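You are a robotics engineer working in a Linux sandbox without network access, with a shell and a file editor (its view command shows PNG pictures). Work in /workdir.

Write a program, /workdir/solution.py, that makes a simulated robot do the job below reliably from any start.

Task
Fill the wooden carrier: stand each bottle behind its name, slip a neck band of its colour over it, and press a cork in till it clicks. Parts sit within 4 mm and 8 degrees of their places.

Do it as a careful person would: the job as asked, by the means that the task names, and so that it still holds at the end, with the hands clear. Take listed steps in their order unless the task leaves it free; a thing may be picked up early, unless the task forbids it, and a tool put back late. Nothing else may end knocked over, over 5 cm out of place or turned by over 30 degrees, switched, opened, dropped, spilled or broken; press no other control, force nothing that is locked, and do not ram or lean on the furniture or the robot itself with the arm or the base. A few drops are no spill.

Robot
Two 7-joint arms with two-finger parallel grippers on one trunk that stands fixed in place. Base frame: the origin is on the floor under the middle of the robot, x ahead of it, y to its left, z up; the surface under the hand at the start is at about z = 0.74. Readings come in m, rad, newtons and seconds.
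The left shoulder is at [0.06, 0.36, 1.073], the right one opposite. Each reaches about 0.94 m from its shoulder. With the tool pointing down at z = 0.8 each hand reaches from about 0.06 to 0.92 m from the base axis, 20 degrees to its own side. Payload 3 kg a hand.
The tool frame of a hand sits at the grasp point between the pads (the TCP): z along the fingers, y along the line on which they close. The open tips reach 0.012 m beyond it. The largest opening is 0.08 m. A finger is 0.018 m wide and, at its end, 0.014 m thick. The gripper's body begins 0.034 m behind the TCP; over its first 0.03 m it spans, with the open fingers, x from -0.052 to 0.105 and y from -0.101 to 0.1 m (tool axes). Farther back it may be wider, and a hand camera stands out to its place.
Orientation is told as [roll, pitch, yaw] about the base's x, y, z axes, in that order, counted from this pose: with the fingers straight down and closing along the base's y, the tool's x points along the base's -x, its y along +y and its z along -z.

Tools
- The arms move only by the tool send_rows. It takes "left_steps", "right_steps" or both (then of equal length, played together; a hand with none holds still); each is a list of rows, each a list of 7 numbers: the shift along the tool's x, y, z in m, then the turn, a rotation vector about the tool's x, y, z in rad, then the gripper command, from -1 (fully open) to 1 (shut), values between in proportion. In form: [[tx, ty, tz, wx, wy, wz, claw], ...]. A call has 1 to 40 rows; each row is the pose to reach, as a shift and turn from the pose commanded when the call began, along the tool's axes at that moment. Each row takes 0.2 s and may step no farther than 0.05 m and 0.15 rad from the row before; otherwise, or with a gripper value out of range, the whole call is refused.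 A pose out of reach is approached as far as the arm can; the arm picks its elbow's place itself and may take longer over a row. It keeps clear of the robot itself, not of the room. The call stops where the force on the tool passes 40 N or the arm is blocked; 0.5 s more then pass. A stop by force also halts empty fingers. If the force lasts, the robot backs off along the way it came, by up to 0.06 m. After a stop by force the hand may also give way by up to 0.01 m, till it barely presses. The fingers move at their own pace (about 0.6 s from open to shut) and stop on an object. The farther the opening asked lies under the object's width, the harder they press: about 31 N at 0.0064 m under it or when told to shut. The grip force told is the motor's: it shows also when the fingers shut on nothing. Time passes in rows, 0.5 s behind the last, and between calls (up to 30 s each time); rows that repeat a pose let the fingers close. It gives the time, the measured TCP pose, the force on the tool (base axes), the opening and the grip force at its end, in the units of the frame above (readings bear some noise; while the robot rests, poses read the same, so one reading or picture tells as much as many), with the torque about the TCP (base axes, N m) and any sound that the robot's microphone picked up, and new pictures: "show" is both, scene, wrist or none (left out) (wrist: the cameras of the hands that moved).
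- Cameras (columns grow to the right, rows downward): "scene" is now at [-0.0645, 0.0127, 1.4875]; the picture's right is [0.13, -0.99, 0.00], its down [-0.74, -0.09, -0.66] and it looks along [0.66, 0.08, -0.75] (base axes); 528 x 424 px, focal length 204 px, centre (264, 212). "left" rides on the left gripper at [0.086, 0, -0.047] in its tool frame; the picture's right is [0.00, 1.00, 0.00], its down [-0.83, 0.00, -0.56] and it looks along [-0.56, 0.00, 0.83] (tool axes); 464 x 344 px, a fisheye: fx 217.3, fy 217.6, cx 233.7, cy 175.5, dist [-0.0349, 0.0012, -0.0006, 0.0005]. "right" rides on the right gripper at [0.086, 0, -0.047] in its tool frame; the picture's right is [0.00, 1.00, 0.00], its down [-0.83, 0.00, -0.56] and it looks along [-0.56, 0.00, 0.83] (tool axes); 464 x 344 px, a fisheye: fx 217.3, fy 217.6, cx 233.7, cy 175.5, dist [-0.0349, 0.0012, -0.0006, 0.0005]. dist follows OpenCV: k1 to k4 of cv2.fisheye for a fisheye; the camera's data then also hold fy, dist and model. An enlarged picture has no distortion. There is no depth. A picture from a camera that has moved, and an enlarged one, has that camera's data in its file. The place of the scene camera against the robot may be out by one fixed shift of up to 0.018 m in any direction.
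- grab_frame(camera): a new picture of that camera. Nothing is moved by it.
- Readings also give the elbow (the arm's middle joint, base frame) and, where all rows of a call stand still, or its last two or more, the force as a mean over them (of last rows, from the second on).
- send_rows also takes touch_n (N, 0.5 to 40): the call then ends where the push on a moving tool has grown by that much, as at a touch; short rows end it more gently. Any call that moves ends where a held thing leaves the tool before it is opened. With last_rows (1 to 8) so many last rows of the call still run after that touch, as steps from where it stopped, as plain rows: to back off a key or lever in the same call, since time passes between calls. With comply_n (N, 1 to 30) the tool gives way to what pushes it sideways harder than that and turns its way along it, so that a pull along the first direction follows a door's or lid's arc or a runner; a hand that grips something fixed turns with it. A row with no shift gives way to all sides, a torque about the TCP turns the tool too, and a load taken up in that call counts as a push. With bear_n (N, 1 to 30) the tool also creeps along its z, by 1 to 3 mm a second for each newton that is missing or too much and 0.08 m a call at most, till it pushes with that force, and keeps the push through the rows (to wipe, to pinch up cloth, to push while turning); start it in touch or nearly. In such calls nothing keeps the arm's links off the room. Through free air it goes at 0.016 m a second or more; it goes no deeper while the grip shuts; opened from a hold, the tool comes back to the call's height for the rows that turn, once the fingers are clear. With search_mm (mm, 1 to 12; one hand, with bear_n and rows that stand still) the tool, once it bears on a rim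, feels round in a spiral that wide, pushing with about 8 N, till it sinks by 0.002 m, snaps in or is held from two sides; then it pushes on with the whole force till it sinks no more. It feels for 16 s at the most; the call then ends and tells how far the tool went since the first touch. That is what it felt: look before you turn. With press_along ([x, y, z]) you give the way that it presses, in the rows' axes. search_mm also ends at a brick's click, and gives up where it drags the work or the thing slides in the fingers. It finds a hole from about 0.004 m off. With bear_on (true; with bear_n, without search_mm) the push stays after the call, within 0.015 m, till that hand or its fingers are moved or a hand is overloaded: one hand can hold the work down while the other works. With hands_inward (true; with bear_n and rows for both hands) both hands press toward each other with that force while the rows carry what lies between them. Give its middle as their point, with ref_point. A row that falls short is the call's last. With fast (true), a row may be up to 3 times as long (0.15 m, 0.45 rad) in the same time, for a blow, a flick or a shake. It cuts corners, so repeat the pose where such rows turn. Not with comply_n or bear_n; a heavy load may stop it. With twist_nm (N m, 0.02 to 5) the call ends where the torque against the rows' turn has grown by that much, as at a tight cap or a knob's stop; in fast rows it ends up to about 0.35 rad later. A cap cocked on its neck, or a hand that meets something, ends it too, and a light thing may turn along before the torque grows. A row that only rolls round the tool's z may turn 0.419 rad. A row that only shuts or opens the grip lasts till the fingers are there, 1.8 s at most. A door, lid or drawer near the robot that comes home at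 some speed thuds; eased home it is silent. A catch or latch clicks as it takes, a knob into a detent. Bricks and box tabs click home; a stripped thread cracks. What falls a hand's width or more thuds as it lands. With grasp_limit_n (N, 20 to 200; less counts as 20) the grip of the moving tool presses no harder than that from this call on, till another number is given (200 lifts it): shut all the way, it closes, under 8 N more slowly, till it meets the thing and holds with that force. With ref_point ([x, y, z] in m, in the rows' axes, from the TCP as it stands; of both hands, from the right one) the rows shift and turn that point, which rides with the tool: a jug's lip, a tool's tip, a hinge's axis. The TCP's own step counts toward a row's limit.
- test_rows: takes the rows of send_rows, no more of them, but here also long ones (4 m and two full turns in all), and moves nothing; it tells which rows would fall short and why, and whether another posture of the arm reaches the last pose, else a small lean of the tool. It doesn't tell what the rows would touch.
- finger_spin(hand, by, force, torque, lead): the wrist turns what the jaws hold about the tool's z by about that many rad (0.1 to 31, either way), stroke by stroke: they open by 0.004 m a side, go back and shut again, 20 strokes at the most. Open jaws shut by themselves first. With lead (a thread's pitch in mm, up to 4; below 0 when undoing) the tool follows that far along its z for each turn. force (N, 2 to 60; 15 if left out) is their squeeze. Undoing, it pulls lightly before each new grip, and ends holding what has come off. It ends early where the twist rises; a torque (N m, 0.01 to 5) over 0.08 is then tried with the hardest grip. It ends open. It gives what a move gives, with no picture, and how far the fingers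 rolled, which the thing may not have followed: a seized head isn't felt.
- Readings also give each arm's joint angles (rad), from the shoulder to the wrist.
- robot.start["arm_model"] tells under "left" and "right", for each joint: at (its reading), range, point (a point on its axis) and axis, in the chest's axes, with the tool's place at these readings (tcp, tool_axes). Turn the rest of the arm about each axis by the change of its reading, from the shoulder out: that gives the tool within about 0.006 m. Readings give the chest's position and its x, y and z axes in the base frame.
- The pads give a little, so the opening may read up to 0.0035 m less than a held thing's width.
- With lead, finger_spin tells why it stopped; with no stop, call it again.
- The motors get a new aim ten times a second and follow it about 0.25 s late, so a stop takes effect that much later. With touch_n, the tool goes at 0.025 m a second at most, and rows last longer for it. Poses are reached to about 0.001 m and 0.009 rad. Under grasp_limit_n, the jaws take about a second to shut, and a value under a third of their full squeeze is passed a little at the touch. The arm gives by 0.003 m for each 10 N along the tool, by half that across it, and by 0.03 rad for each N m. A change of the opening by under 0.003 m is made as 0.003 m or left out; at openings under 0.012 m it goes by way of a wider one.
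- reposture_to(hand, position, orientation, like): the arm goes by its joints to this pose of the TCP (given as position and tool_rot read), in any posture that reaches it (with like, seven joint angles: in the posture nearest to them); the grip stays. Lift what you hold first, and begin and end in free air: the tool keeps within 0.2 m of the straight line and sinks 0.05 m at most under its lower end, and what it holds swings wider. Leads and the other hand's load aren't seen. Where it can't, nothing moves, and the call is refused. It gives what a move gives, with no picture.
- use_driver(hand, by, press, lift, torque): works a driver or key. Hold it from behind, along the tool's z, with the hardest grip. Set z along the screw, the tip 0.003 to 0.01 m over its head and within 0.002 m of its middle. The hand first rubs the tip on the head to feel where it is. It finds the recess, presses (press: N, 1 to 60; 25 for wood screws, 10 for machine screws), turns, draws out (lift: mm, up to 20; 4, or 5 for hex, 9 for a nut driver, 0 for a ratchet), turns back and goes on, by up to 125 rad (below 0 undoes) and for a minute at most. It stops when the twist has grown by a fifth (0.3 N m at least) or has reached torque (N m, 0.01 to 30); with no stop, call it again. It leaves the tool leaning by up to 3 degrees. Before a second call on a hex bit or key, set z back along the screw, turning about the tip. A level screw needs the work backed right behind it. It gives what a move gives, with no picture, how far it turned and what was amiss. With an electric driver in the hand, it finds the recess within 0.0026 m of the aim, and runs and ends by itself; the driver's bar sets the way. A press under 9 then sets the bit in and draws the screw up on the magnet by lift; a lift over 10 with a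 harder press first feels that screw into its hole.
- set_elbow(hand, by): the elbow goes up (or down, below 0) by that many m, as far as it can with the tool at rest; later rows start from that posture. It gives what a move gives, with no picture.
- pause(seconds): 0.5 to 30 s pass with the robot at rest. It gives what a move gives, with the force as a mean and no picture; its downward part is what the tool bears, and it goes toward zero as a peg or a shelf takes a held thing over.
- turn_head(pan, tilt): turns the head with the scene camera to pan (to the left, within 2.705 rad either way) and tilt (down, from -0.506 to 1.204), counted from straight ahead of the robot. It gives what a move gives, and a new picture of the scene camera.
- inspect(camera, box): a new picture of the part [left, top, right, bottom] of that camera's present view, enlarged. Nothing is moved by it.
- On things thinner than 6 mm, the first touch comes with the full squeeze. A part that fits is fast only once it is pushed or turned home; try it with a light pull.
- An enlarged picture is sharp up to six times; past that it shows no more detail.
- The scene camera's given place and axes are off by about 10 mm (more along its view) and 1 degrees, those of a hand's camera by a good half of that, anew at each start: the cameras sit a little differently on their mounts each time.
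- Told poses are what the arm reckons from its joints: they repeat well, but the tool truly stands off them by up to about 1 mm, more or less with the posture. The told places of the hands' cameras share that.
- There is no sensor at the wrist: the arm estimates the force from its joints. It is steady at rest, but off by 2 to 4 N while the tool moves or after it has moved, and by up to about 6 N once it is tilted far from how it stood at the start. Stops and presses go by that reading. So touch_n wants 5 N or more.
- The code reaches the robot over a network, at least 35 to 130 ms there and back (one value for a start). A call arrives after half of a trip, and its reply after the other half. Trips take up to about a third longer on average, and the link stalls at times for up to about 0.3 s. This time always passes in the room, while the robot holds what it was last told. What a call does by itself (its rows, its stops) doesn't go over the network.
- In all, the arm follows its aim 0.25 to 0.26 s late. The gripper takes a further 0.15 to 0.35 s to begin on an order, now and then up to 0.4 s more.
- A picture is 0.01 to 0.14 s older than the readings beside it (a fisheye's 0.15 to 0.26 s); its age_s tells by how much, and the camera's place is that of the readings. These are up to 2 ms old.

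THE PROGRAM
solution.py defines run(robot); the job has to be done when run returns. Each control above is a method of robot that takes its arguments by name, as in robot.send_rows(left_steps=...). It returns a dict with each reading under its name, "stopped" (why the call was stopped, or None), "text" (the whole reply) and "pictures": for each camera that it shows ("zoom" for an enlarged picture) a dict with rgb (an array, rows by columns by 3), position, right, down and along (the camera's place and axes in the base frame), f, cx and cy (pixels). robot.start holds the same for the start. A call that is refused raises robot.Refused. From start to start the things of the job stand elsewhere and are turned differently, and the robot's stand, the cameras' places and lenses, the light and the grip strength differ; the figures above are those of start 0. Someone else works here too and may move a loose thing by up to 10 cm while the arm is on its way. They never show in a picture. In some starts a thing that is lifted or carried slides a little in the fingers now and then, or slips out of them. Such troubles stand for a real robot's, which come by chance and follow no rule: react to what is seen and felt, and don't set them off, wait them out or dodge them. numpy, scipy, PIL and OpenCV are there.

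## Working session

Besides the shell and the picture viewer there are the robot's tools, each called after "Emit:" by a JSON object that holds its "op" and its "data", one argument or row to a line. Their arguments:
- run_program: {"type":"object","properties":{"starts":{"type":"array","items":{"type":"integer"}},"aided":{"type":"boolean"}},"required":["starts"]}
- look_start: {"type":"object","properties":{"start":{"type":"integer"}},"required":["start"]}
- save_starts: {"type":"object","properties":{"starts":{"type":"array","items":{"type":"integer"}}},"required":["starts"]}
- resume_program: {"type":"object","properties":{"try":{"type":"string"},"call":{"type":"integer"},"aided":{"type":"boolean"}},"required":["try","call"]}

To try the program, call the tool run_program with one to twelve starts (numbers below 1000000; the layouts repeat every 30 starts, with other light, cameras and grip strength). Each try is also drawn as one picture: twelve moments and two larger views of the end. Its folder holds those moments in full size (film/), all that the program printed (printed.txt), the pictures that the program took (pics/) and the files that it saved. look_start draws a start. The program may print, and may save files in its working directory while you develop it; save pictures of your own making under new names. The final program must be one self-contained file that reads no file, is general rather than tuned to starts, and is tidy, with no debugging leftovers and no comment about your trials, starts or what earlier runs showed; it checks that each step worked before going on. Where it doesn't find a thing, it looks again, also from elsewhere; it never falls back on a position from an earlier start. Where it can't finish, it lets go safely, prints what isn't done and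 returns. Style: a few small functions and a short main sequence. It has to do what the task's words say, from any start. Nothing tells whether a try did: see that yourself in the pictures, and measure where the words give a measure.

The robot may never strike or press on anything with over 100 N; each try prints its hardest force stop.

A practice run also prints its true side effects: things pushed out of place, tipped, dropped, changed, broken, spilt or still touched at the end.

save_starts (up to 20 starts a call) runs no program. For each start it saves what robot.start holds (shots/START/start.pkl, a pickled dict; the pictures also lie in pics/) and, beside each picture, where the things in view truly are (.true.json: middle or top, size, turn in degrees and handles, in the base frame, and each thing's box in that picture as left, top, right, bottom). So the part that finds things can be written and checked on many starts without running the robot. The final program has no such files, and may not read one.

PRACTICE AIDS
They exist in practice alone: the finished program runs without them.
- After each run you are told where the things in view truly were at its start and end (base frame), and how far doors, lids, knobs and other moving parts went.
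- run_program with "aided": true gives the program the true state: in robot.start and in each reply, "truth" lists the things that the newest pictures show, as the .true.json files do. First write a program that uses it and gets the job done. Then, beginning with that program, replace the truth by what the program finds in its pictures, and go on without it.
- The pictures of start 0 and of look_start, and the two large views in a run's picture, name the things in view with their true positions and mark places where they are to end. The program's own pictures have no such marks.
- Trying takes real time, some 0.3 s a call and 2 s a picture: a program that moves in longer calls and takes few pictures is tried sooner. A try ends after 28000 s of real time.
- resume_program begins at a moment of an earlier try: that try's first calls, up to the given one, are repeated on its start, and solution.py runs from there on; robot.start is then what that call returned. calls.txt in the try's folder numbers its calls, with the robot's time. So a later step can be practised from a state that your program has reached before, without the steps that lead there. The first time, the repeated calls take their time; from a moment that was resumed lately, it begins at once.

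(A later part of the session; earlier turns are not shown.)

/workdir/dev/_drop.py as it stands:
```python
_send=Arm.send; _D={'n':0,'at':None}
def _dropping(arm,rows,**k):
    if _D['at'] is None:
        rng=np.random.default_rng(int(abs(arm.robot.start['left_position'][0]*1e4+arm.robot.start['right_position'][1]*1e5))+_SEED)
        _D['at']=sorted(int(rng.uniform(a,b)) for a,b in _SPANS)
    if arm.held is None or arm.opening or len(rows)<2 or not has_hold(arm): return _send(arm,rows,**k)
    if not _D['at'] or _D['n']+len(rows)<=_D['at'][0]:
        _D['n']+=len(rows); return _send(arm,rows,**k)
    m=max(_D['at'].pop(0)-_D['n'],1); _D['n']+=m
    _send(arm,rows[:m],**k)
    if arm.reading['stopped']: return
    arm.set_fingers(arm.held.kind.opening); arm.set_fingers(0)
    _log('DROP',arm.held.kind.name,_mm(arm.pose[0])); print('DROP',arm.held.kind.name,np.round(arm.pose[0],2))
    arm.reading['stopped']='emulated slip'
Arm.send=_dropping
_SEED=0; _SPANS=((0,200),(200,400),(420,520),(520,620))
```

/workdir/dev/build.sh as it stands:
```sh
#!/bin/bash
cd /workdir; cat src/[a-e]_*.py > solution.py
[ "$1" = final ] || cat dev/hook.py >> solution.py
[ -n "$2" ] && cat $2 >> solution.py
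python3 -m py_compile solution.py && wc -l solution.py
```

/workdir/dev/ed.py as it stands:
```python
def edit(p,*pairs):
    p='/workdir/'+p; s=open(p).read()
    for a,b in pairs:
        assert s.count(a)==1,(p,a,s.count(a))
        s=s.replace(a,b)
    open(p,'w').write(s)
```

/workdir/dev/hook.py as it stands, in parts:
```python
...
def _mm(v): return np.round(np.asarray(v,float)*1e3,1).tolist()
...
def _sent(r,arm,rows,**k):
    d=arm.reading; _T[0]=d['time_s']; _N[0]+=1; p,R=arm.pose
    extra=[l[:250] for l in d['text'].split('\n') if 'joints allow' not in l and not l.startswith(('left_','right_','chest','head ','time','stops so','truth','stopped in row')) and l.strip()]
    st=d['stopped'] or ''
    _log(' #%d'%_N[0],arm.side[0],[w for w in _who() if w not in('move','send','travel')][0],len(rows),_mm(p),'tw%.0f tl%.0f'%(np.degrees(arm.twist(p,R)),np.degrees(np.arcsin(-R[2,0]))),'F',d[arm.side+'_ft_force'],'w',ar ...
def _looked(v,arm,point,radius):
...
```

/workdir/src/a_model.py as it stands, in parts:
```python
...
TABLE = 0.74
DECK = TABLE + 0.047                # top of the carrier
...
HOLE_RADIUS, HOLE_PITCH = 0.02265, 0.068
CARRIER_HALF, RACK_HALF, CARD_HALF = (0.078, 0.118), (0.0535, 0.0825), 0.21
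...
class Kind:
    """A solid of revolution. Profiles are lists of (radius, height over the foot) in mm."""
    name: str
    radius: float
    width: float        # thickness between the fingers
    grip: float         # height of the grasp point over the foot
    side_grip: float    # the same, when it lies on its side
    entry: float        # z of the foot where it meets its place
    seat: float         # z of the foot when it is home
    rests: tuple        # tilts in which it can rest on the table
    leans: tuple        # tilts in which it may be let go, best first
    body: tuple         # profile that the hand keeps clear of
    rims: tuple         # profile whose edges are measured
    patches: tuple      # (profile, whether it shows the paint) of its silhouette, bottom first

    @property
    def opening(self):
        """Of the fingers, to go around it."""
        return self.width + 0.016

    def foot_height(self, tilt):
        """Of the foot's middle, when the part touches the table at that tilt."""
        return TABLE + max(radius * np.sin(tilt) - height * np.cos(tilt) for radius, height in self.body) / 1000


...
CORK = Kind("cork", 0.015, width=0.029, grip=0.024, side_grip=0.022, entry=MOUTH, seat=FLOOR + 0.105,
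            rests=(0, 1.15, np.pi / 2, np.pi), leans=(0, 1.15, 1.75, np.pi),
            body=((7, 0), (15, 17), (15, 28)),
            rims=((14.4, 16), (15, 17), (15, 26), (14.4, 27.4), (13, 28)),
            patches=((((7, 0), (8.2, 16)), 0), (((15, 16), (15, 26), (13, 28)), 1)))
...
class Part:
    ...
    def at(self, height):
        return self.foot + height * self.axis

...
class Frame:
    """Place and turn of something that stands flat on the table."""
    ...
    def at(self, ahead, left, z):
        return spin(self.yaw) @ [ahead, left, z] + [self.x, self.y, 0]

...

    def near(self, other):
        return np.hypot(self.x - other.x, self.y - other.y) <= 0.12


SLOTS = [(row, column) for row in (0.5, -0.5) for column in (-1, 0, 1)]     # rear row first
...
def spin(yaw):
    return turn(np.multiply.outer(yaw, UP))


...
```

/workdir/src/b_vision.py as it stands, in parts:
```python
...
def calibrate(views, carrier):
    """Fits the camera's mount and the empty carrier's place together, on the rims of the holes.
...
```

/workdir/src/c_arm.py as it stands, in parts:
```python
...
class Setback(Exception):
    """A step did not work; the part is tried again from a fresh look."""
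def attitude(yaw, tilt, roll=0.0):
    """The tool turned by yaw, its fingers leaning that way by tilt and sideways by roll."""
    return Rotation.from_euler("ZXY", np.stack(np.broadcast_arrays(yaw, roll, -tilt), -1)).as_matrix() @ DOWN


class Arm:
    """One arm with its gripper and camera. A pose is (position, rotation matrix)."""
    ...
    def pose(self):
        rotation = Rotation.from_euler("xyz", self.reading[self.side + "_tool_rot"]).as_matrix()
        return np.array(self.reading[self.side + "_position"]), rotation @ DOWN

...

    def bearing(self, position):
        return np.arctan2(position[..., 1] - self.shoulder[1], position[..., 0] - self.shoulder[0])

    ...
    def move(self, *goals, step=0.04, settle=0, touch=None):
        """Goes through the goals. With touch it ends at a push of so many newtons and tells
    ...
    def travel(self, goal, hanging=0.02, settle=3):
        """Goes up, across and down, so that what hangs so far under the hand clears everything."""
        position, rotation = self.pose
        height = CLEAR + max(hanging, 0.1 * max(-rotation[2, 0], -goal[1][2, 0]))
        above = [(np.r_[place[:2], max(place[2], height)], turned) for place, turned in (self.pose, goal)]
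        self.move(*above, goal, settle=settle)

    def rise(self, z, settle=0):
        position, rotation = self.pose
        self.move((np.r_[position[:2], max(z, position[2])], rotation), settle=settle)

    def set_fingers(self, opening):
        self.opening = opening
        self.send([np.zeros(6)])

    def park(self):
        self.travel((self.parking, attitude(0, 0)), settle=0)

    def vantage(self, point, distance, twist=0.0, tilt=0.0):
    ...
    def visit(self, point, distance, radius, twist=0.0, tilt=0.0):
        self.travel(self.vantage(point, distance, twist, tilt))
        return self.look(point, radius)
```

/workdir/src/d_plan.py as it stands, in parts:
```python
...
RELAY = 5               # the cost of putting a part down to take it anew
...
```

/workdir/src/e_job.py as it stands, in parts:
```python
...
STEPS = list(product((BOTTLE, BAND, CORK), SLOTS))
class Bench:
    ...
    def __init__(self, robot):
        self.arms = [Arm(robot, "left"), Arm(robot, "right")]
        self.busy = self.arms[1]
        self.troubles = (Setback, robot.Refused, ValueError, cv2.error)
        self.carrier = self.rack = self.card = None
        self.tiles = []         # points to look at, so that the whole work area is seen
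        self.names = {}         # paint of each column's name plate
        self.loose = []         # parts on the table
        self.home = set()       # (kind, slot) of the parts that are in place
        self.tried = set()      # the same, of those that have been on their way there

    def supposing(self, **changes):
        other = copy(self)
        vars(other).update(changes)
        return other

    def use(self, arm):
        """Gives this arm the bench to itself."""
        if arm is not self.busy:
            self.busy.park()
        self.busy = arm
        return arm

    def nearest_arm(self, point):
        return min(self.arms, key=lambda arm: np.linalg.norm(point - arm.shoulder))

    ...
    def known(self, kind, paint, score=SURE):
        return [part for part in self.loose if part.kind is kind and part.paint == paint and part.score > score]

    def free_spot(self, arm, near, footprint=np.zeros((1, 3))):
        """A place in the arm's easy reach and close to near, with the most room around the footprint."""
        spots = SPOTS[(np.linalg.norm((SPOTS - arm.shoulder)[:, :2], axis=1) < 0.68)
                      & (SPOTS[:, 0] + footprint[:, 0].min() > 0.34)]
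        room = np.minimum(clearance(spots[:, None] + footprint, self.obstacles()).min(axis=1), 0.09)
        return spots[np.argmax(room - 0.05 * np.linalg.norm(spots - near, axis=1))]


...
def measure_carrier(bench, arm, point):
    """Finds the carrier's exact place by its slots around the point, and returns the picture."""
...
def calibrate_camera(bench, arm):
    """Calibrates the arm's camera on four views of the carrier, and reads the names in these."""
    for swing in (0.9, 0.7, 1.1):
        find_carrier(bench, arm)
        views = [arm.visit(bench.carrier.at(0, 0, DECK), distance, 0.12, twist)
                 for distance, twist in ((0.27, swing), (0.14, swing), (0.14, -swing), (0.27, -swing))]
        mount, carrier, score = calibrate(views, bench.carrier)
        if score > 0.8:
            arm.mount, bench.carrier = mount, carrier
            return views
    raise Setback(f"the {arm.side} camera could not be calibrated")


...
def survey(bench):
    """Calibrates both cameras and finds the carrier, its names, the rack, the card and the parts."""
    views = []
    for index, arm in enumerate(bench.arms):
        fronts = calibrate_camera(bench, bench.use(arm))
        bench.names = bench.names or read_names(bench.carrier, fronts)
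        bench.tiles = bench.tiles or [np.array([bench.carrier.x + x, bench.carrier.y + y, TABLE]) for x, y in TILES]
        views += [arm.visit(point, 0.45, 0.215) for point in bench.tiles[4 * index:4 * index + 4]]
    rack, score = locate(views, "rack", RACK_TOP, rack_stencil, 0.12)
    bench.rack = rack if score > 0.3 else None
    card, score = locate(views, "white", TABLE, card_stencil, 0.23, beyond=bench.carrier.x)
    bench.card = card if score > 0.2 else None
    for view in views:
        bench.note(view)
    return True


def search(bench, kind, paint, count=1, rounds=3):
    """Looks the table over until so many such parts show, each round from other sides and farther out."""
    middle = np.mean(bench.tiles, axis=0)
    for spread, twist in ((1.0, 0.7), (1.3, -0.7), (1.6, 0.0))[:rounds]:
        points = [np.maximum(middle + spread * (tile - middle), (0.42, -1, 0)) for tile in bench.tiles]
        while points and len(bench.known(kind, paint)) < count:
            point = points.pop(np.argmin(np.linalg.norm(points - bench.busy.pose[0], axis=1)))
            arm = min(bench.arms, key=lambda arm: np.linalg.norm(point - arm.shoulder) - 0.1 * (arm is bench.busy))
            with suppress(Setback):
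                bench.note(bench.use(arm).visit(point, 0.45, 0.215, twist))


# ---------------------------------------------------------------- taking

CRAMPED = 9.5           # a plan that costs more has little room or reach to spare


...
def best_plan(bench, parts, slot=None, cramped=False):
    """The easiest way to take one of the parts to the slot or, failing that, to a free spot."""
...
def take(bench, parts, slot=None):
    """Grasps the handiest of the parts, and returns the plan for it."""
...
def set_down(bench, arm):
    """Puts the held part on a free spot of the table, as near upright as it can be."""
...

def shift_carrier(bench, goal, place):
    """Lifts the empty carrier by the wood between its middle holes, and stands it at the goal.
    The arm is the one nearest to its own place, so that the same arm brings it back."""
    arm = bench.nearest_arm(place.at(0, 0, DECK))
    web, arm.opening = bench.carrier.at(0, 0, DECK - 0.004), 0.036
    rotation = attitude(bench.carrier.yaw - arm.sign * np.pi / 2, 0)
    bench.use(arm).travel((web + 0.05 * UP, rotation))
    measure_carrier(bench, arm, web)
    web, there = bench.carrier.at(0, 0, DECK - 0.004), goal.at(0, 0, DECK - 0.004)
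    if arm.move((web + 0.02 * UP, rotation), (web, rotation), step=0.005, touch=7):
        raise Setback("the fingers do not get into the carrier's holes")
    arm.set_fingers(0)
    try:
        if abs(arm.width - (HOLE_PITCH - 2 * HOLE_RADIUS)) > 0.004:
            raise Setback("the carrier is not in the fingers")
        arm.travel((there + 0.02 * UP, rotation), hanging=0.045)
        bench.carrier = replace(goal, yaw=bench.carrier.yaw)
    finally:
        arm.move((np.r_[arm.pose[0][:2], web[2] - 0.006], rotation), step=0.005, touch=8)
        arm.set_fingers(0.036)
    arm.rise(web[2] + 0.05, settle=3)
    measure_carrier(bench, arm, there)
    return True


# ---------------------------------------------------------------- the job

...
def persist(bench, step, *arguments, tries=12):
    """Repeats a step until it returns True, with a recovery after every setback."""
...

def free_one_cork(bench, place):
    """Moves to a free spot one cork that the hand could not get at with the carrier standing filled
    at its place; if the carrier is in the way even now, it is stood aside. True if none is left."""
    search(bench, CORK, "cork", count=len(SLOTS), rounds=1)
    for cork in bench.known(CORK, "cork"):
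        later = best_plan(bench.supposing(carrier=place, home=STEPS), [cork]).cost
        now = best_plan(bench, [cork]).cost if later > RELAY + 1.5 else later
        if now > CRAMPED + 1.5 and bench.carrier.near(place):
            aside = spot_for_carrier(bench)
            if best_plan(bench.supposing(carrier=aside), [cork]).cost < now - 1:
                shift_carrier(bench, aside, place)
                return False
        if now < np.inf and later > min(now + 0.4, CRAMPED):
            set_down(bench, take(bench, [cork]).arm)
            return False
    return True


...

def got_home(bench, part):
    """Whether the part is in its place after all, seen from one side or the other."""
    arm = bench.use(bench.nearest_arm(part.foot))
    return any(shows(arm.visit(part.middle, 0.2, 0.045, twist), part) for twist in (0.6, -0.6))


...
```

```bash
cd /workdir; grep -n "at its end" runs/021_start49/log.txt runs/012_start10/log.txt | cut -c1-260 | head -20; n=$(grep -n "at its end" runs/021_start49/log.txt | head -1 | cut -d: -f1); sed -n "$((n-14)),$((n+6))p" runs/021_start49/log.txt | cut -c1-130; python3 - <<'E'
import pickle
s=pickle.load(open('/workdir/shots/0/start.pkl','rb'))
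for j in s['arm_model']['left']['joints'] if isinstance(s['arm_model']['left'],dict) and 'joints' in s['arm_model']['left'] else [s['arm_model']['left']]: print(j)
E
```

```text
runs/021_start49/log.txt:212: 314.0  #149 r visit 21 [700.6, -33.5, 1066.0] tw-1 tl-0 F [1.0, 1.8, -0.3] w 0.0378  right hand out of reach, approached as far as the arm can: row 16 (row 16: joint 1 at its end (1 is at the shoulder); short by 0.034 m and 0.052 
runs/021_start49/log.txt:259: 408.8  #194 r visit 21 [701.9, -34.6, 1064.0] tw-1 tl0 F [1.5, 1.0, -0.8] w 0.0378  right hand out of reach, approached as far as the arm can: row 16 (row 16: joint 1 at its end (1 is at the shoulder); short by 0.035 m and 0.052 r
runs/021_start49/log.txt:306: 503.2  #239 r visit 21 [702.5, -34.2, 1067.0] tw-1 tl0 F [1.0, 0.4, -1.1] w 0.0378  right hand out of reach, approached as far as the arm can: row 16 (row 16: joint 1 at its end (1 is at the shoulder); short by 0.035 m and 0.052 r
runs/021_start49/log.txt:353: 597.6  #284 r visit 21 [703.0, -35.9, 1065.4] tw-1 tl-0 F [0.1, 0.8, -0.6] w 0.0378  right hand out of reach, approached as far as the arm can: row 16 (row 16: joint 1 at its end (1 is at the shoulder); short by 0.037 m and 0.052 
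runs/021_start49/log.txt:400: 692.0  #329 r visit 21 [702.1, -34.5, 1063.5] tw-1 tl-0 F [1.2, -1.4, -0.4] w 0.0378  right hand out of reach, approached as far as the arm can: row 16 (row 16: joint 1 at its end (1 is at the shoulder); short by 0.035 m and 0.052
runs/021_start49/log.txt:447: 786.2  #374 r visit 21 [701.4, -33.8, 1067.8] tw-0 tl0 F [1.3, 0.5, -0.2] w 0.0378  right hand out of reach, approached as far as the arm can: row 16 (row 16: joint 1 at its end (1 is at the shoulder); short by 0.034 m and 0.052 r
runs/021_start49/log.txt:494: 880.3  #419 r visit 21 [702.8, -35.9, 1065.4] tw-1 tl-0 F [2.7, 1.8, -1.0] w 0.0378  right hand out of reach, approached as far as the arm can: row 16 (row 16: joint 1 at its end (1 is at the shoulder); short by 0.037 m and 0.052 
runs/021_start49/log.txt:865:1307.1  #658 r carry 23 [646.6, 29.7, 934.9] tw0 tl-0 F [1.8, 0.6, -1.1] w 0.0283  right hand out of reach, approached as far as the arm can: row 18 (row 18: joint 1 at its end (1 is at the shoulder); short by 0.037 m and 0.07 rad)
runs/021_start49/log.txt:867:1308.8  #659 r carry 2 [647.4, 28.5, 967.6] tw0 tl0 F [1.5, -1.3, 0.3] w 0.0283  right hand out of reach, approached as far as the arm can: row 2 (row 2: joint 1 at its end (1 is at the shoulder); short by 0.027 m and 0.0 rad)
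runs/021_start49/log.txt:869:1309.5  #660 r lay_down 15 [647.9, 28.4, 969.3] tw0 tl0 F [1.2, 0.6, -1.9] w 0.0283  right hand out of reach, approached as far as the arm can: row 1 (row 1: joint 1 at its end (1 is at the shoulder); short by 0.023 m and 0.0 rad)
runs/021_start49/log.txt:871:1310.3  #661 r lay_down 15 [648.6, 26.4, 981.0] tw-0 tl-0 F [-0.1, 0.1, -2.0] w 0.0283  right hand out of reach, approached as far as the arm can: row 1 (row 1: joint 1 at its end (1 is at the shoulder); short by 0.012 m and 0.0 ra
runs/021_start49/log.txt:883:1327.0  #668 r carry 23 [639.3, 36.4, 934.4] tw1 tl0 F [0.6, -0.3, 0.2] w 0.0283  right hand out of reach, approached as far as the arm can: row 18 (row 18: joint 1 at its end (1 is at the shoulder); short by 0.032 m and 0.035 rad)
runs/021_start49/log.txt:904:1351.3  #682 r carry 15 [603.0, 57.3, 935.0] tw3 tl-0 F [1.7, 0.0, -2.1] w 0.0283  right hand out of reach, approached as far as the arm can: row 9 (row 9: joint 1 at its end (1 is at the shoulder); short by 0.01 m and 0.017 rad)
runs/021_start49/log.txt:925:1375.0  #696 r carry 15 [593.0, 62.8, 936.0] tw2 tl0 F [1.3, 0.6, -0.4] w 0.0283  right hand out of reach, approached as far as the arm can: row 9 (row 9: joint 1 at its end (1 is at the shoulder); short by 0.019 m and 0.017 rad)
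runs/021_start49/log.txt:946:1399.1  #710 r carry 15 [592.5, 61.9, 935.4] tw2 tl-0 F [0.1, 1.5, -0.9] w 0.0283  right hand out of reach, approached as far as the arm can: row 9 (row 9: joint 1 at its end (1 is at the shoulder); short by 0.021 m and 0.017 rad)
runs/021_start49/log.txt:987:1444.5  #736 r carry 19 [662.7, 45.7, 935.9] tw1 tl6 F [1.3, -0.8, -1.0] w 0.0283  right hand out of reach, approached as far as the arm can: row 14 (row 14: joint 1 at its end (1 is at the shoulder); short by 0.027 m and 0.052 rad
runs/012_start10/log.txt:33:  78.0  #31 r probe 11 [520.5, -400.1, 788.4] tw5 tl50 F [-0.2, -1.8, 1.4] w 0.045  right hand out of reach, approached as far as the arm can: row 7 (row 7: joint 5 at its end (1 is at the shoul right joints allow a turn about the t
 285.3  #135 r visit 17 [286.5, -153.9, 1065.4] tw-61 tl-0 F [1.9, 0.7, -0.3] w 0.0378 
 285.3  #136 look 53 ['visit', 'search']
 288.9  #137 r visit 13 [359.5, -351.3, 1065.8] tw-61 tl0 F [-0.1, 1.0, -1.0] w 0.0378 
 288.9  #138 look 54 ['visit', 'search']
 292.8  #139 r visit 15 [665.1, -363.9, 1064.7] tw-50 tl-0 F [1.5, -0.1, -1.3] w 0.0378 
 292.8  #140 look 55 ['visit', 'search']
 296.7  #141 r visit 16 [686.7, -263.5, 1065.2] tw-0 tl-0 F [0.9, -0.8, -1.8] w 0.0378 
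 296.7  #142 look 56 ['visit', 'search']
 301.3  #143 r visit 19 [246.6, -295.9, 1063.3] tw1 tl0 F [2.4, 0.8, -2.6] w 0.0378 
 301.3  #144 look 57 ['visit', 'search']
 305.5  #145 r visit 15 [265.4, -497.1, 1065.8] tw0 tl-0 F [3.0, 0.7, -0.6] w 0.0378 
 305.5  #146 look 58 ['visit', 'search']
 309.7  #147 r visit 17 [644.6, -541.8, 1066.8] tw-0 tl0 F [-0.5, 1.1, 0.0] w 0.0378 
 309.7  #148 look 59 ['visit', 'search']
 314.0  #149 r visit 21 [700.6, -33.5, 1066.0] tw-1 tl-0 F [1.0, 1.8, -0.3] w 0.0378  right hand out of reach, approached as far a
 314.0 SETBACK the right arm was stopped on its way
 314.8  #150 r set_fingers 1 [700.5, -33.5, 1066.1] tw-1 tl-0 F [0.3, 0.9, -0.8] w 0.0378 
 315.5  #151 r rise 1 [700.5, -33.5, 1066.1] tw-1 tl-0 F [0.4, 0.8, -0.9] w 0.0378 
 315.5 === BRING bottle (-0.5, -1)
 318.7  #152 r visit 13 [705.2, -133.2, 1064.9] tw49 tl0 F [0.2, 0.8, -1.3] w 0.0378 
 318.7  #153 look 60 ['visit', 'search']
{'at': [0.0644, 0.07941, 0.04747, 1.99823, -0.00471, 1.065, 0.11397], 'range': [[-2.86234, 2.86234], [-1.72788, 1.72788], [-2.86234, 2.86234], [0.10472, 3.03687], [-2.86234, 2.86234], [-0.57596, 3.12414], [-3.64774, 2.07694]], 'point': [[0.06, 0.36, 0.0], [0.06, 0.36, 0.0], [0.085, 0.3584, 0.315], [0.1668, 0.3492, 0.3085], [0.5401, 0.3069, 0.1942], [0.5401, 0.3069, 0.1942], [0.6275, 0.297, 0.0871]], 'axis': [[0.0, 0.0, -1.0], [0.0643, 0.9979, 0.0], [-0.0792, 0.0051, -0.9968], [0.1113, 0.9938, -0.0038], [-0.8686, 0.0992, 0.4855], [0.1136, 0.9935, 0.0004], [0.001, -0.0005, 1.0]], 'slides': [False, False, False, False, False, False, False], 'tcp': [0.6274, 0.297, -0.0129], 'tool_axes': [[-1.0, -0.0002, 0.001], [-0.0002, 1.0, 0.0005], [-0.001, 0.0005, -1.0]]}
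```

```bash
cd /workdir/dev; python3 - <<'E'
from ed import edit
edit('dev/hook.py',("'w',arm.width,","'w',arm.width,'q',np.round(d[arm.side+'_joint angles'],1).tolist(),"))
E
cat > _reach.py <<'E'
def _run(robot):
    arm=Arm(robot,'right'); Arm(robot,'left').park(); arm.park()
    def go(x,y,tw,z=1.065):
        p=np.array([x,y,z])
        try: arm.travel((p,attitude(arm.bearing(p)+np.radians(tw),0)),settle=0); s=''
        except Setback as e: s=str(e)[:100]
        print(x,y,tw,arm.reading['right_joint angles'],_mm(arm.reading['right_elbow']),s)
    for rep in range(2):
        for a in ((0.2866,-0.154,-61),(0.36,-0.351,-61),(0.665,-0.364,-50),(0.687,-0.263,0),(0.247,-0.296,1),(0.265,-0.497,0),(0.645,-0.542,0),(0.7,0.0,0)): go(*a)
        arm.park(); print('park',arm.reading['right_joint angles'])
        if rep==0:
            t=arm.reading['time_s']
            arm.reading=robot.reposture_to(hand='right',position=arm.reading['right_position'],orientation=arm.reading['right_tool_rot'],like=robot.start['right_joint angles'])
            print('repost',arm.reading['time_s']-t,arm.reading['right_joint angles'],arm.reading['right_position'],arm.reading['stopped'],arm.reading['text'][:300])
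            go(0.7,0.0,0); arm.park()
    go(0.7,0.0,0)
E
cd ..; dev/build.sh dev dev/_reach.py
```

```text
1334 solution.py
```

Emit:
{"op": "run_program", "data": {
  "starts": [49]
}}

```text
start 49: the program ran to its end; ended at 81 s after 24 calls; force stops 0; side effects: none; picture: runs/028_start49/film.png
truly, at the start (base frame, m): wooden carrier middle [0.686, 0.003, 0.767], turned -86.0 degrees; cherry cordial bottle middle [0.65, 0.254, 0.8], turned -78.0 degrees; neck band middle [0.546, -0.157, 0.748], turned -96.0 degrees; cherry cordial bottle middle [0.55, 0.17, 0.8], turned -100.0 degrees; neck band middle [0.558, 0.044, 0.748], turned -65.0 degrees; quince cordial bottle middle [0.816, 0.251, 0.8], turned -102.0 degrees; neck band middle [0.518, -0.027, 0.748], turned 24.0 degrees; quince cordial bottle middle [0.656, 0.178, 0.8], turned -104.0 degrees; neck band middle [0.41, -0.11, 0.748], turned -76.0 degrees; mint cordial bottle middle [0.51, 0.271, 0.8], turned -97.0 degrees; neck band middle [0.464, 0.104, 0.748], turned -96.0 degrees; mint cordial bottle middle [0.731, 0.18, 0.8], turned -105.0 degrees; neck band middle [0.537, -0.094, 0.748], turned -85.0 degrees; cork stopper middle [0.515, -0.279, 0.754], turned 129.0 degrees; cork stopper middle [0.64, -0.405, 0.754], turned 125.0 degrees; cork stopper middle [0.437, -0.019, 0.754], turned 165.0 degrees
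truly, at the end (base frame, m): wooden carrier middle [0.686, 0.003, 0.767], turned -86.0 degrees; cherry cordial bottle middle [0.65, 0.254, 0.8], turned -78.0 degrees; neck band middle [0.546, -0.157, 0.748], turned -96.0 degrees; cherry cordial bottle middle [0.55, 0.17, 0.8], turned -100.0 degrees; neck band middle [0.558, 0.044, 0.748], turned -65.0 degrees; quince cordial bottle middle [0.816, 0.251, 0.8], turned -102.0 degrees; neck band middle [0.518, -0.027, 0.748], turned 24.0 degrees; quince cordial bottle middle [0.656, 0.178, 0.8], turned -104.0 degrees; neck band middle [0.41, -0.11, 0.748], turned -76.0 degrees; mint cordial bottle middle [0.51, 0.271, 0.8], turned -97.0 degrees; neck band middle [0.464, 0.104, 0.748], turned -96.0 degrees; mint cordial bottle middle [0.731, 0.18, 0.8], turned -105.0 degrees; neck band middle [0.537, -0.094, 0.748], turned -85.0 degrees; cork stopper middle [0.515, -0.279, 0.754], turned 129.0 degrees; cork stopper middle [0.64, -0.405, 0.754], turned 125.0 degrees; cork stopper middle [0.437, -0.019, 0.754], turned 165.0 degrees
0.2866 -0.154 -61 [0.234, -0.867, 0.456, 2.765, 0.365, 1.216, 0.737] [-135.9, -369.9, 1333.9] 
0.36 -0.351 -61 [-0.215, -0.833, 0.225, 2.793, 0.183, 1.176, 0.901] [-111.0, -303.9, 1345.2] 
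0.665 -0.364 -50 [-0.272, 0.183, 0.283, 1.857, -0.058, 1.108, 0.909] [196.9, -374.0, 1369.1] 
0.687 -0.263 0 [-0.216, 0.288, 0.415, 1.73, -0.129, 1.152, 0.087] [226.0, -362.0, 1354.1] 
0.247 -0.296 1 [0.005, -1.337, 0.264, 2.988, 0.262, 1.48, -0.304] [-229.1, -339.9, 1224.0] 
0.265 -0.497 0 [-0.627, -1.045, 0.033, 2.904, 0.024, 1.286, -0.028] [-125.9, -222.1, 1303.1] 
0.645 -0.542 0 [-0.49, 0.197, 0.202, 1.831, -0.04, 1.112, 0.03] [192.1, -412.0, 1367.0] 
0.7 0.0 0 [0.182, 0.695, 0.518, 1.155, -0.328, 1.379, 0.147] [305.9, -273.1, 1269.9] 
park [-0.415, -0.705, 0.068, 2.592, 0.052, 1.253, -0.384]
repost 0.9000000000000057 [-0.354, -0.703, 0.016, 2.592, 0.016, 1.251, -0.351] [0.379, -0.4706, 1.1189] None time_s: 37.7
left_position: [0.3799, 0.4695, 1.12]
left_tool_rot: [0.0, 0.0, 0.0]
left_ft_force: [-0.1, 0.8, -1.1]
left_wrist_torque: [-0.15, 0.07, 0.01]
left_width: 0.0801
left_gripper_force: 0.1
left_joint angles: [-0.072, -0.717, -0.216, 2.585, -0.148, 1.267, -0.192]
left_elbow: [-0.0879, 0.3671,
0.7 0.0 0 [0.223, 0.675, 0.447, 1.159, -0.276, 1.367, 0.129] [300.9, -269.0, 1273.0] 
0.2866 -0.154 -61 [-0.026, -1.0, 0.665, 2.742, 0.567, 1.33, 0.543] [-168.7, -302.8, 1297.9] 
0.36 -0.351 -61 [-0.51, -0.915, 0.485, 2.78, 0.403, 1.244, 0.703] [-101.0, -225.8, 1323.0] 
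0.665 -0.364 -50 [-0.663, 0.225, 0.707, 1.857, -0.161, 1.114, 0.984] [197.0, -399.0, 1367.0] 
0.687 -0.263 0 [-0.63, 0.4, 0.908, 1.721, -0.339, 1.187, 0.209] [234.9, -406.9, 1343.9] 
0.247 -0.296 1 [-0.241, -1.419, 0.452, 2.964, 0.447, 1.576, -0.511] [-224.2, -253.1, 1194.0] 
0.265 -0.497 0 [-0.897, -1.082, 0.272, 2.899, 0.248, 1.323, -0.241] [-72.9, -157.0, 1291.1] 
0.645 -0.542 0 [-0.881, 0.237, 0.627, 1.827, -0.152, 1.121, 0.105] [186.0, -436.8, 1364.0] 
0.7 0.0 0 [0.019, 0.784, 0.819, 1.141, -0.546, 1.433, 0.239] [321.8, -294.9, 1256.9] 
park [-0.75, -0.747, 0.346, 2.581, 0.243, 1.285, -0.559]
0.7 0.0 0 [0.019, 0.782, 0.82, 1.138, -0.545, 1.433, 0.237] [322.1, -294.9, 1257.0]
```

```bash
cd /workdir/dev; python3 - <<'E'
from ed import edit
edit('src/a_model.py',
('''
    def near(self, other):
        return np.hypot(self.x - other.x, self.y - other.y) <= 0.12
''',''))
edit('src/c_arm.py',
('''    def bearing(self, position):''','''    @property
    def wound_up(self):
        """Whether the first and third joints have drifted against each other, as they do on round trips."""
        return abs(self.reading[self.side + "_joint angles"][2]) > 1.3

    def bearing(self, position):'''),
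('''        self.travel((self.parking, attitude(0, 0)), settle=0)
''','''        """Goes out of the way and takes its first posture again."""
        self.travel((self.parking, attitude(0, 0)), settle=0)
        with suppress(self.robot.Refused):
            self.reading = self.robot.reposture_to(hand=self.side, position=self.parking.tolist(), orientation=[0, 0, 0],
                                                   like=self.robot.start[self.side + "_joint angles"])
'''))
edit('src/c_arm.py',('''            self.reading = self.robot.reposture_to(hand=self.side, position=self.parking.tolist(), orientation=[0, 0, 0],
                                                   like=self.robot.start[self.side + "_joint angles"])
''','''            self.reading = self.robot.reposture_to(
                hand=self.side, position=self.parking.tolist(), orientation=[0, 0, 0],
                like=self.robot.start[self.side + "_joint angles"])
'''))
edit('src/e_job.py',
('''        if arm is not self.busy:
            self.busy.park()''','''        if arm is not self.busy or arm.wound_up:
            self.busy.park()'''),
('''        self.tiles = [] ''','''        self.place = None       # where the carrier belongs, once it has been lifted
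        self.tiles = [] '''),
('''        views = [arm.visit(bench.carrier.at(0, 0, DECK), distance, 0.12, twist)
                 for distance, twist in ((0.27, swing), (0.14, swing), (0.14, -swing), (0.27, -swing))]
        mount, carrier, score = calibrate(views, bench.carrier)
        if score > 0.8:
            arm.mount, bench.carrier = mount, carrier
            return views
''','''        with suppress(Setback):
            views = [arm.visit(bench.carrier.at(0, 0, DECK), distance, 0.12, twist)
                     for distance, twist in ((0.27, swing), (0.14, swing), (0.14, -swing), (0.27, -swing))]
            mount, carrier, score = calibrate(views, bench.carrier)
            if score > 0.8:
                arm.mount, bench.carrier = mount, carrier
                return views
'''),
('''        views += [arm.visit(point, 0.45, 0.215) for point in bench.tiles[4 * index:4 * index + 4]]
''','''        for point in bench.tiles[4 * index:4 * index + 4]:
            with suppress(Setback):
                views.append(arm.visit(point, 0.45, 0.215))
'''),
)
s=open('/workdir/src/e_job.py').read()
i,j=s.index('def shift_carrier('),s.index('# ---------------------------------------------------------------- the job')
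s=s[:i]+'''def shift_carrier(bench, goal):
    """Lifts the empty carrier by the wood between its middle holes, and stands it at the goal."""
    def grasp(frame, height=0.0):
        return frame.at(0, 0, DECK - 0.004 + height), attitude(frame.yaw - arm.sign * np.pi / 2, 0)

    arm = bench.use(bench.nearest_arm((bench.place or bench.carrier).at(0, 0, DECK)))
    arm.opening = 0.036
    arm.travel(grasp(bench.carrier, 0.05))
    measure_carrier(bench, arm, bench.carrier.at(0, 0, DECK))
    if arm.move(grasp(bench.carrier, 0.02), grasp(bench.carrier), step=0.005, touch=7):
        raise Setback("the fingers do not get into the carrier's holes")
    arm.set_fingers(0)
    bench.place = bench.place or bench.carrier
    try:
        if abs(arm.width - (HOLE_PITCH - 2 * HOLE_RADIUS)) > 0.004:
            raise Setback("the carrier is not in the fingers")
        arm.travel(grasp(goal, 0.02), hanging=0.045)
        bench.carrier = goal
    finally:
        arm.move((np.r_[arm.pose[0][:2], DECK - 0.01], arm.pose[1]), step=0.005, touch=8)
        arm.set_fingers(0.036)
    arm.rise(DECK + 0.046, settle=3)
    measure_carrier(bench, arm, goal.at(0, 0, DECK))
    return True


'''+s[j:]
i,j=s.index('def free_one_cork('),s.index('def got_home(')
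s=s[:i]+'''def free_one_cork(bench):
    """Moves to a free spot one cork that the hand could not get at once the carrier is filled;
    if the carrier is in the way even now, it is stood aside. True if no such cork is left."""
    search(bench, CORK, "cork", count=len(SLOTS), rounds=1)
    filled = bench.supposing(carrier=bench.place or bench.carrier, home=STEPS)
    for cork in bench.known(CORK, "cork"):
        later = best_plan(filled, [cork]).cost
        now = best_plan(bench, [cork]).cost if later > RELAY + 1.5 else later
        if now > CRAMPED + 1.5:
            aside = spot_for_carrier(bench, filled.carrier)
            if best_plan(bench.supposing(carrier=aside), [cork]).cost < now - 1:
                shift_carrier(bench, aside)
                return False
        if now < np.inf and later > min(now + 0.4, CRAMPED):
            set_down(bench, take(bench, [cork]).arm)
            return False
    return True


def spot_for_carrier(bench, place):
    middle = place.at(0, 0, TABLE)
    footprint = np.array(list(product(np.linspace(-1, 1, 5), np.linspace(-1, 1, 7), [0]))) * (*CARRIER_HALF, 0)
    return Frame(*bench.free_spot(bench.nearest_arm(middle), middle, footprint @ spin(-place.yaw))[:2], place.yaw)


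def clear_behind(bench):
    """Gets the corks out from behind the carrier while it is empty, and leaves it where it stood."""
    persist(bench, free_one_cork)
    if bench.place and not persist(bench, shift_carrier, bench.place, tries=4):
        print("Not done: the carrier is not back in its place.")


'''+s[j:]
open('/workdir/src/e_job.py','w').write(s)
E
cd ..; dev/build.sh dev; grep -n "shift_carrier\|track" runs/022_start37/log.txt | head -16 | cut -c1-150
```

```text
1330 solution.py
70:  92.2  #40 l shift_carrier 24 [743.6, 49.7, 832.0] tw-65 tl-0 F [0.8, -0.1, -0.7] w 0.036 
71:  92.2  #41 look 18 ['measure_carrier', 'shift_carrier']
72:  92.2 track [1.7, -0.6, -0.4] 0.99
73:  95.3  #42 l shift_carrier 12 [746.8, 49.7, 783.1] tw-65 tl-0 F [-1.6, 0.9, -0.3] w 0.036 
75: 102.1  #44 l shift_carrier 25 [420.0, 340.6, 803.1] tw-87 tl-0 F [-0.1, 0.2, -4.2] w 0.0218 
76: 103.9  #45 l shift_carrier 6 [420.2, 340.8, 783.0] tw-87 tl-0 F [-0.1, 0.9, -2.3] w 0.0218 TOUCH
79: 106.7  #48 look 19 ['measure_carrier', 'shift_carrier']
80: 106.7 track [0.8, 1.3, 1.6] 0.82
126: 166.3  #72 l shift_carrier 21 [420.8, 340.9, 832.6] tw-87 tl0 F [-1.0, 1.0, -0.5] w 0.0363 
127: 166.3  #73 look 27 ['measure_carrier', 'shift_carrier']
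128: 166.3 track [-0.0, 0.0, 0.2] 0.82
129: 169.4  #74 l shift_carrier 12 [421.4, 341.7, 782.4] tw-87 tl0 F [0.2, 0.9, 0.9] w 0.0363 
131: 176.2  #76 l shift_carrier 25 [744.9, 51.2, 803.3] tw-65 tl-0 F [0.2, 1.8, -5.1] w 0.0218 
132: 178.1  #77 l shift_carrier 6 [745.7, 51.3, 785.9] tw-65 tl-0 F [0.5, 2.2, -3.6] w 0.0218 TOUCH
135: 180.8  #80 look 28 ['measure_carrier', 'shift_carrier']
136: 180.8 track [1.6, -0.7, 2.7] 0.98
```

```bash
cd /workdir; sed -i '$ s/.*/_SEED=1; _SPANS=((0,400),(420,520),(520,620))/' dev/_drop.py; tail -1 dev/_drop.py; dev/build.sh dev dev/_drop.py; python3 -c "
import ast,sys
ast.parse(open('solution.py').read())"; python3 -m pyflakes src/e_job.py 2>/dev/null | head -3
```

```text
_SEED=1; _SPANS=((0,400),(420,520),(520,620))
1346 solution.py
```

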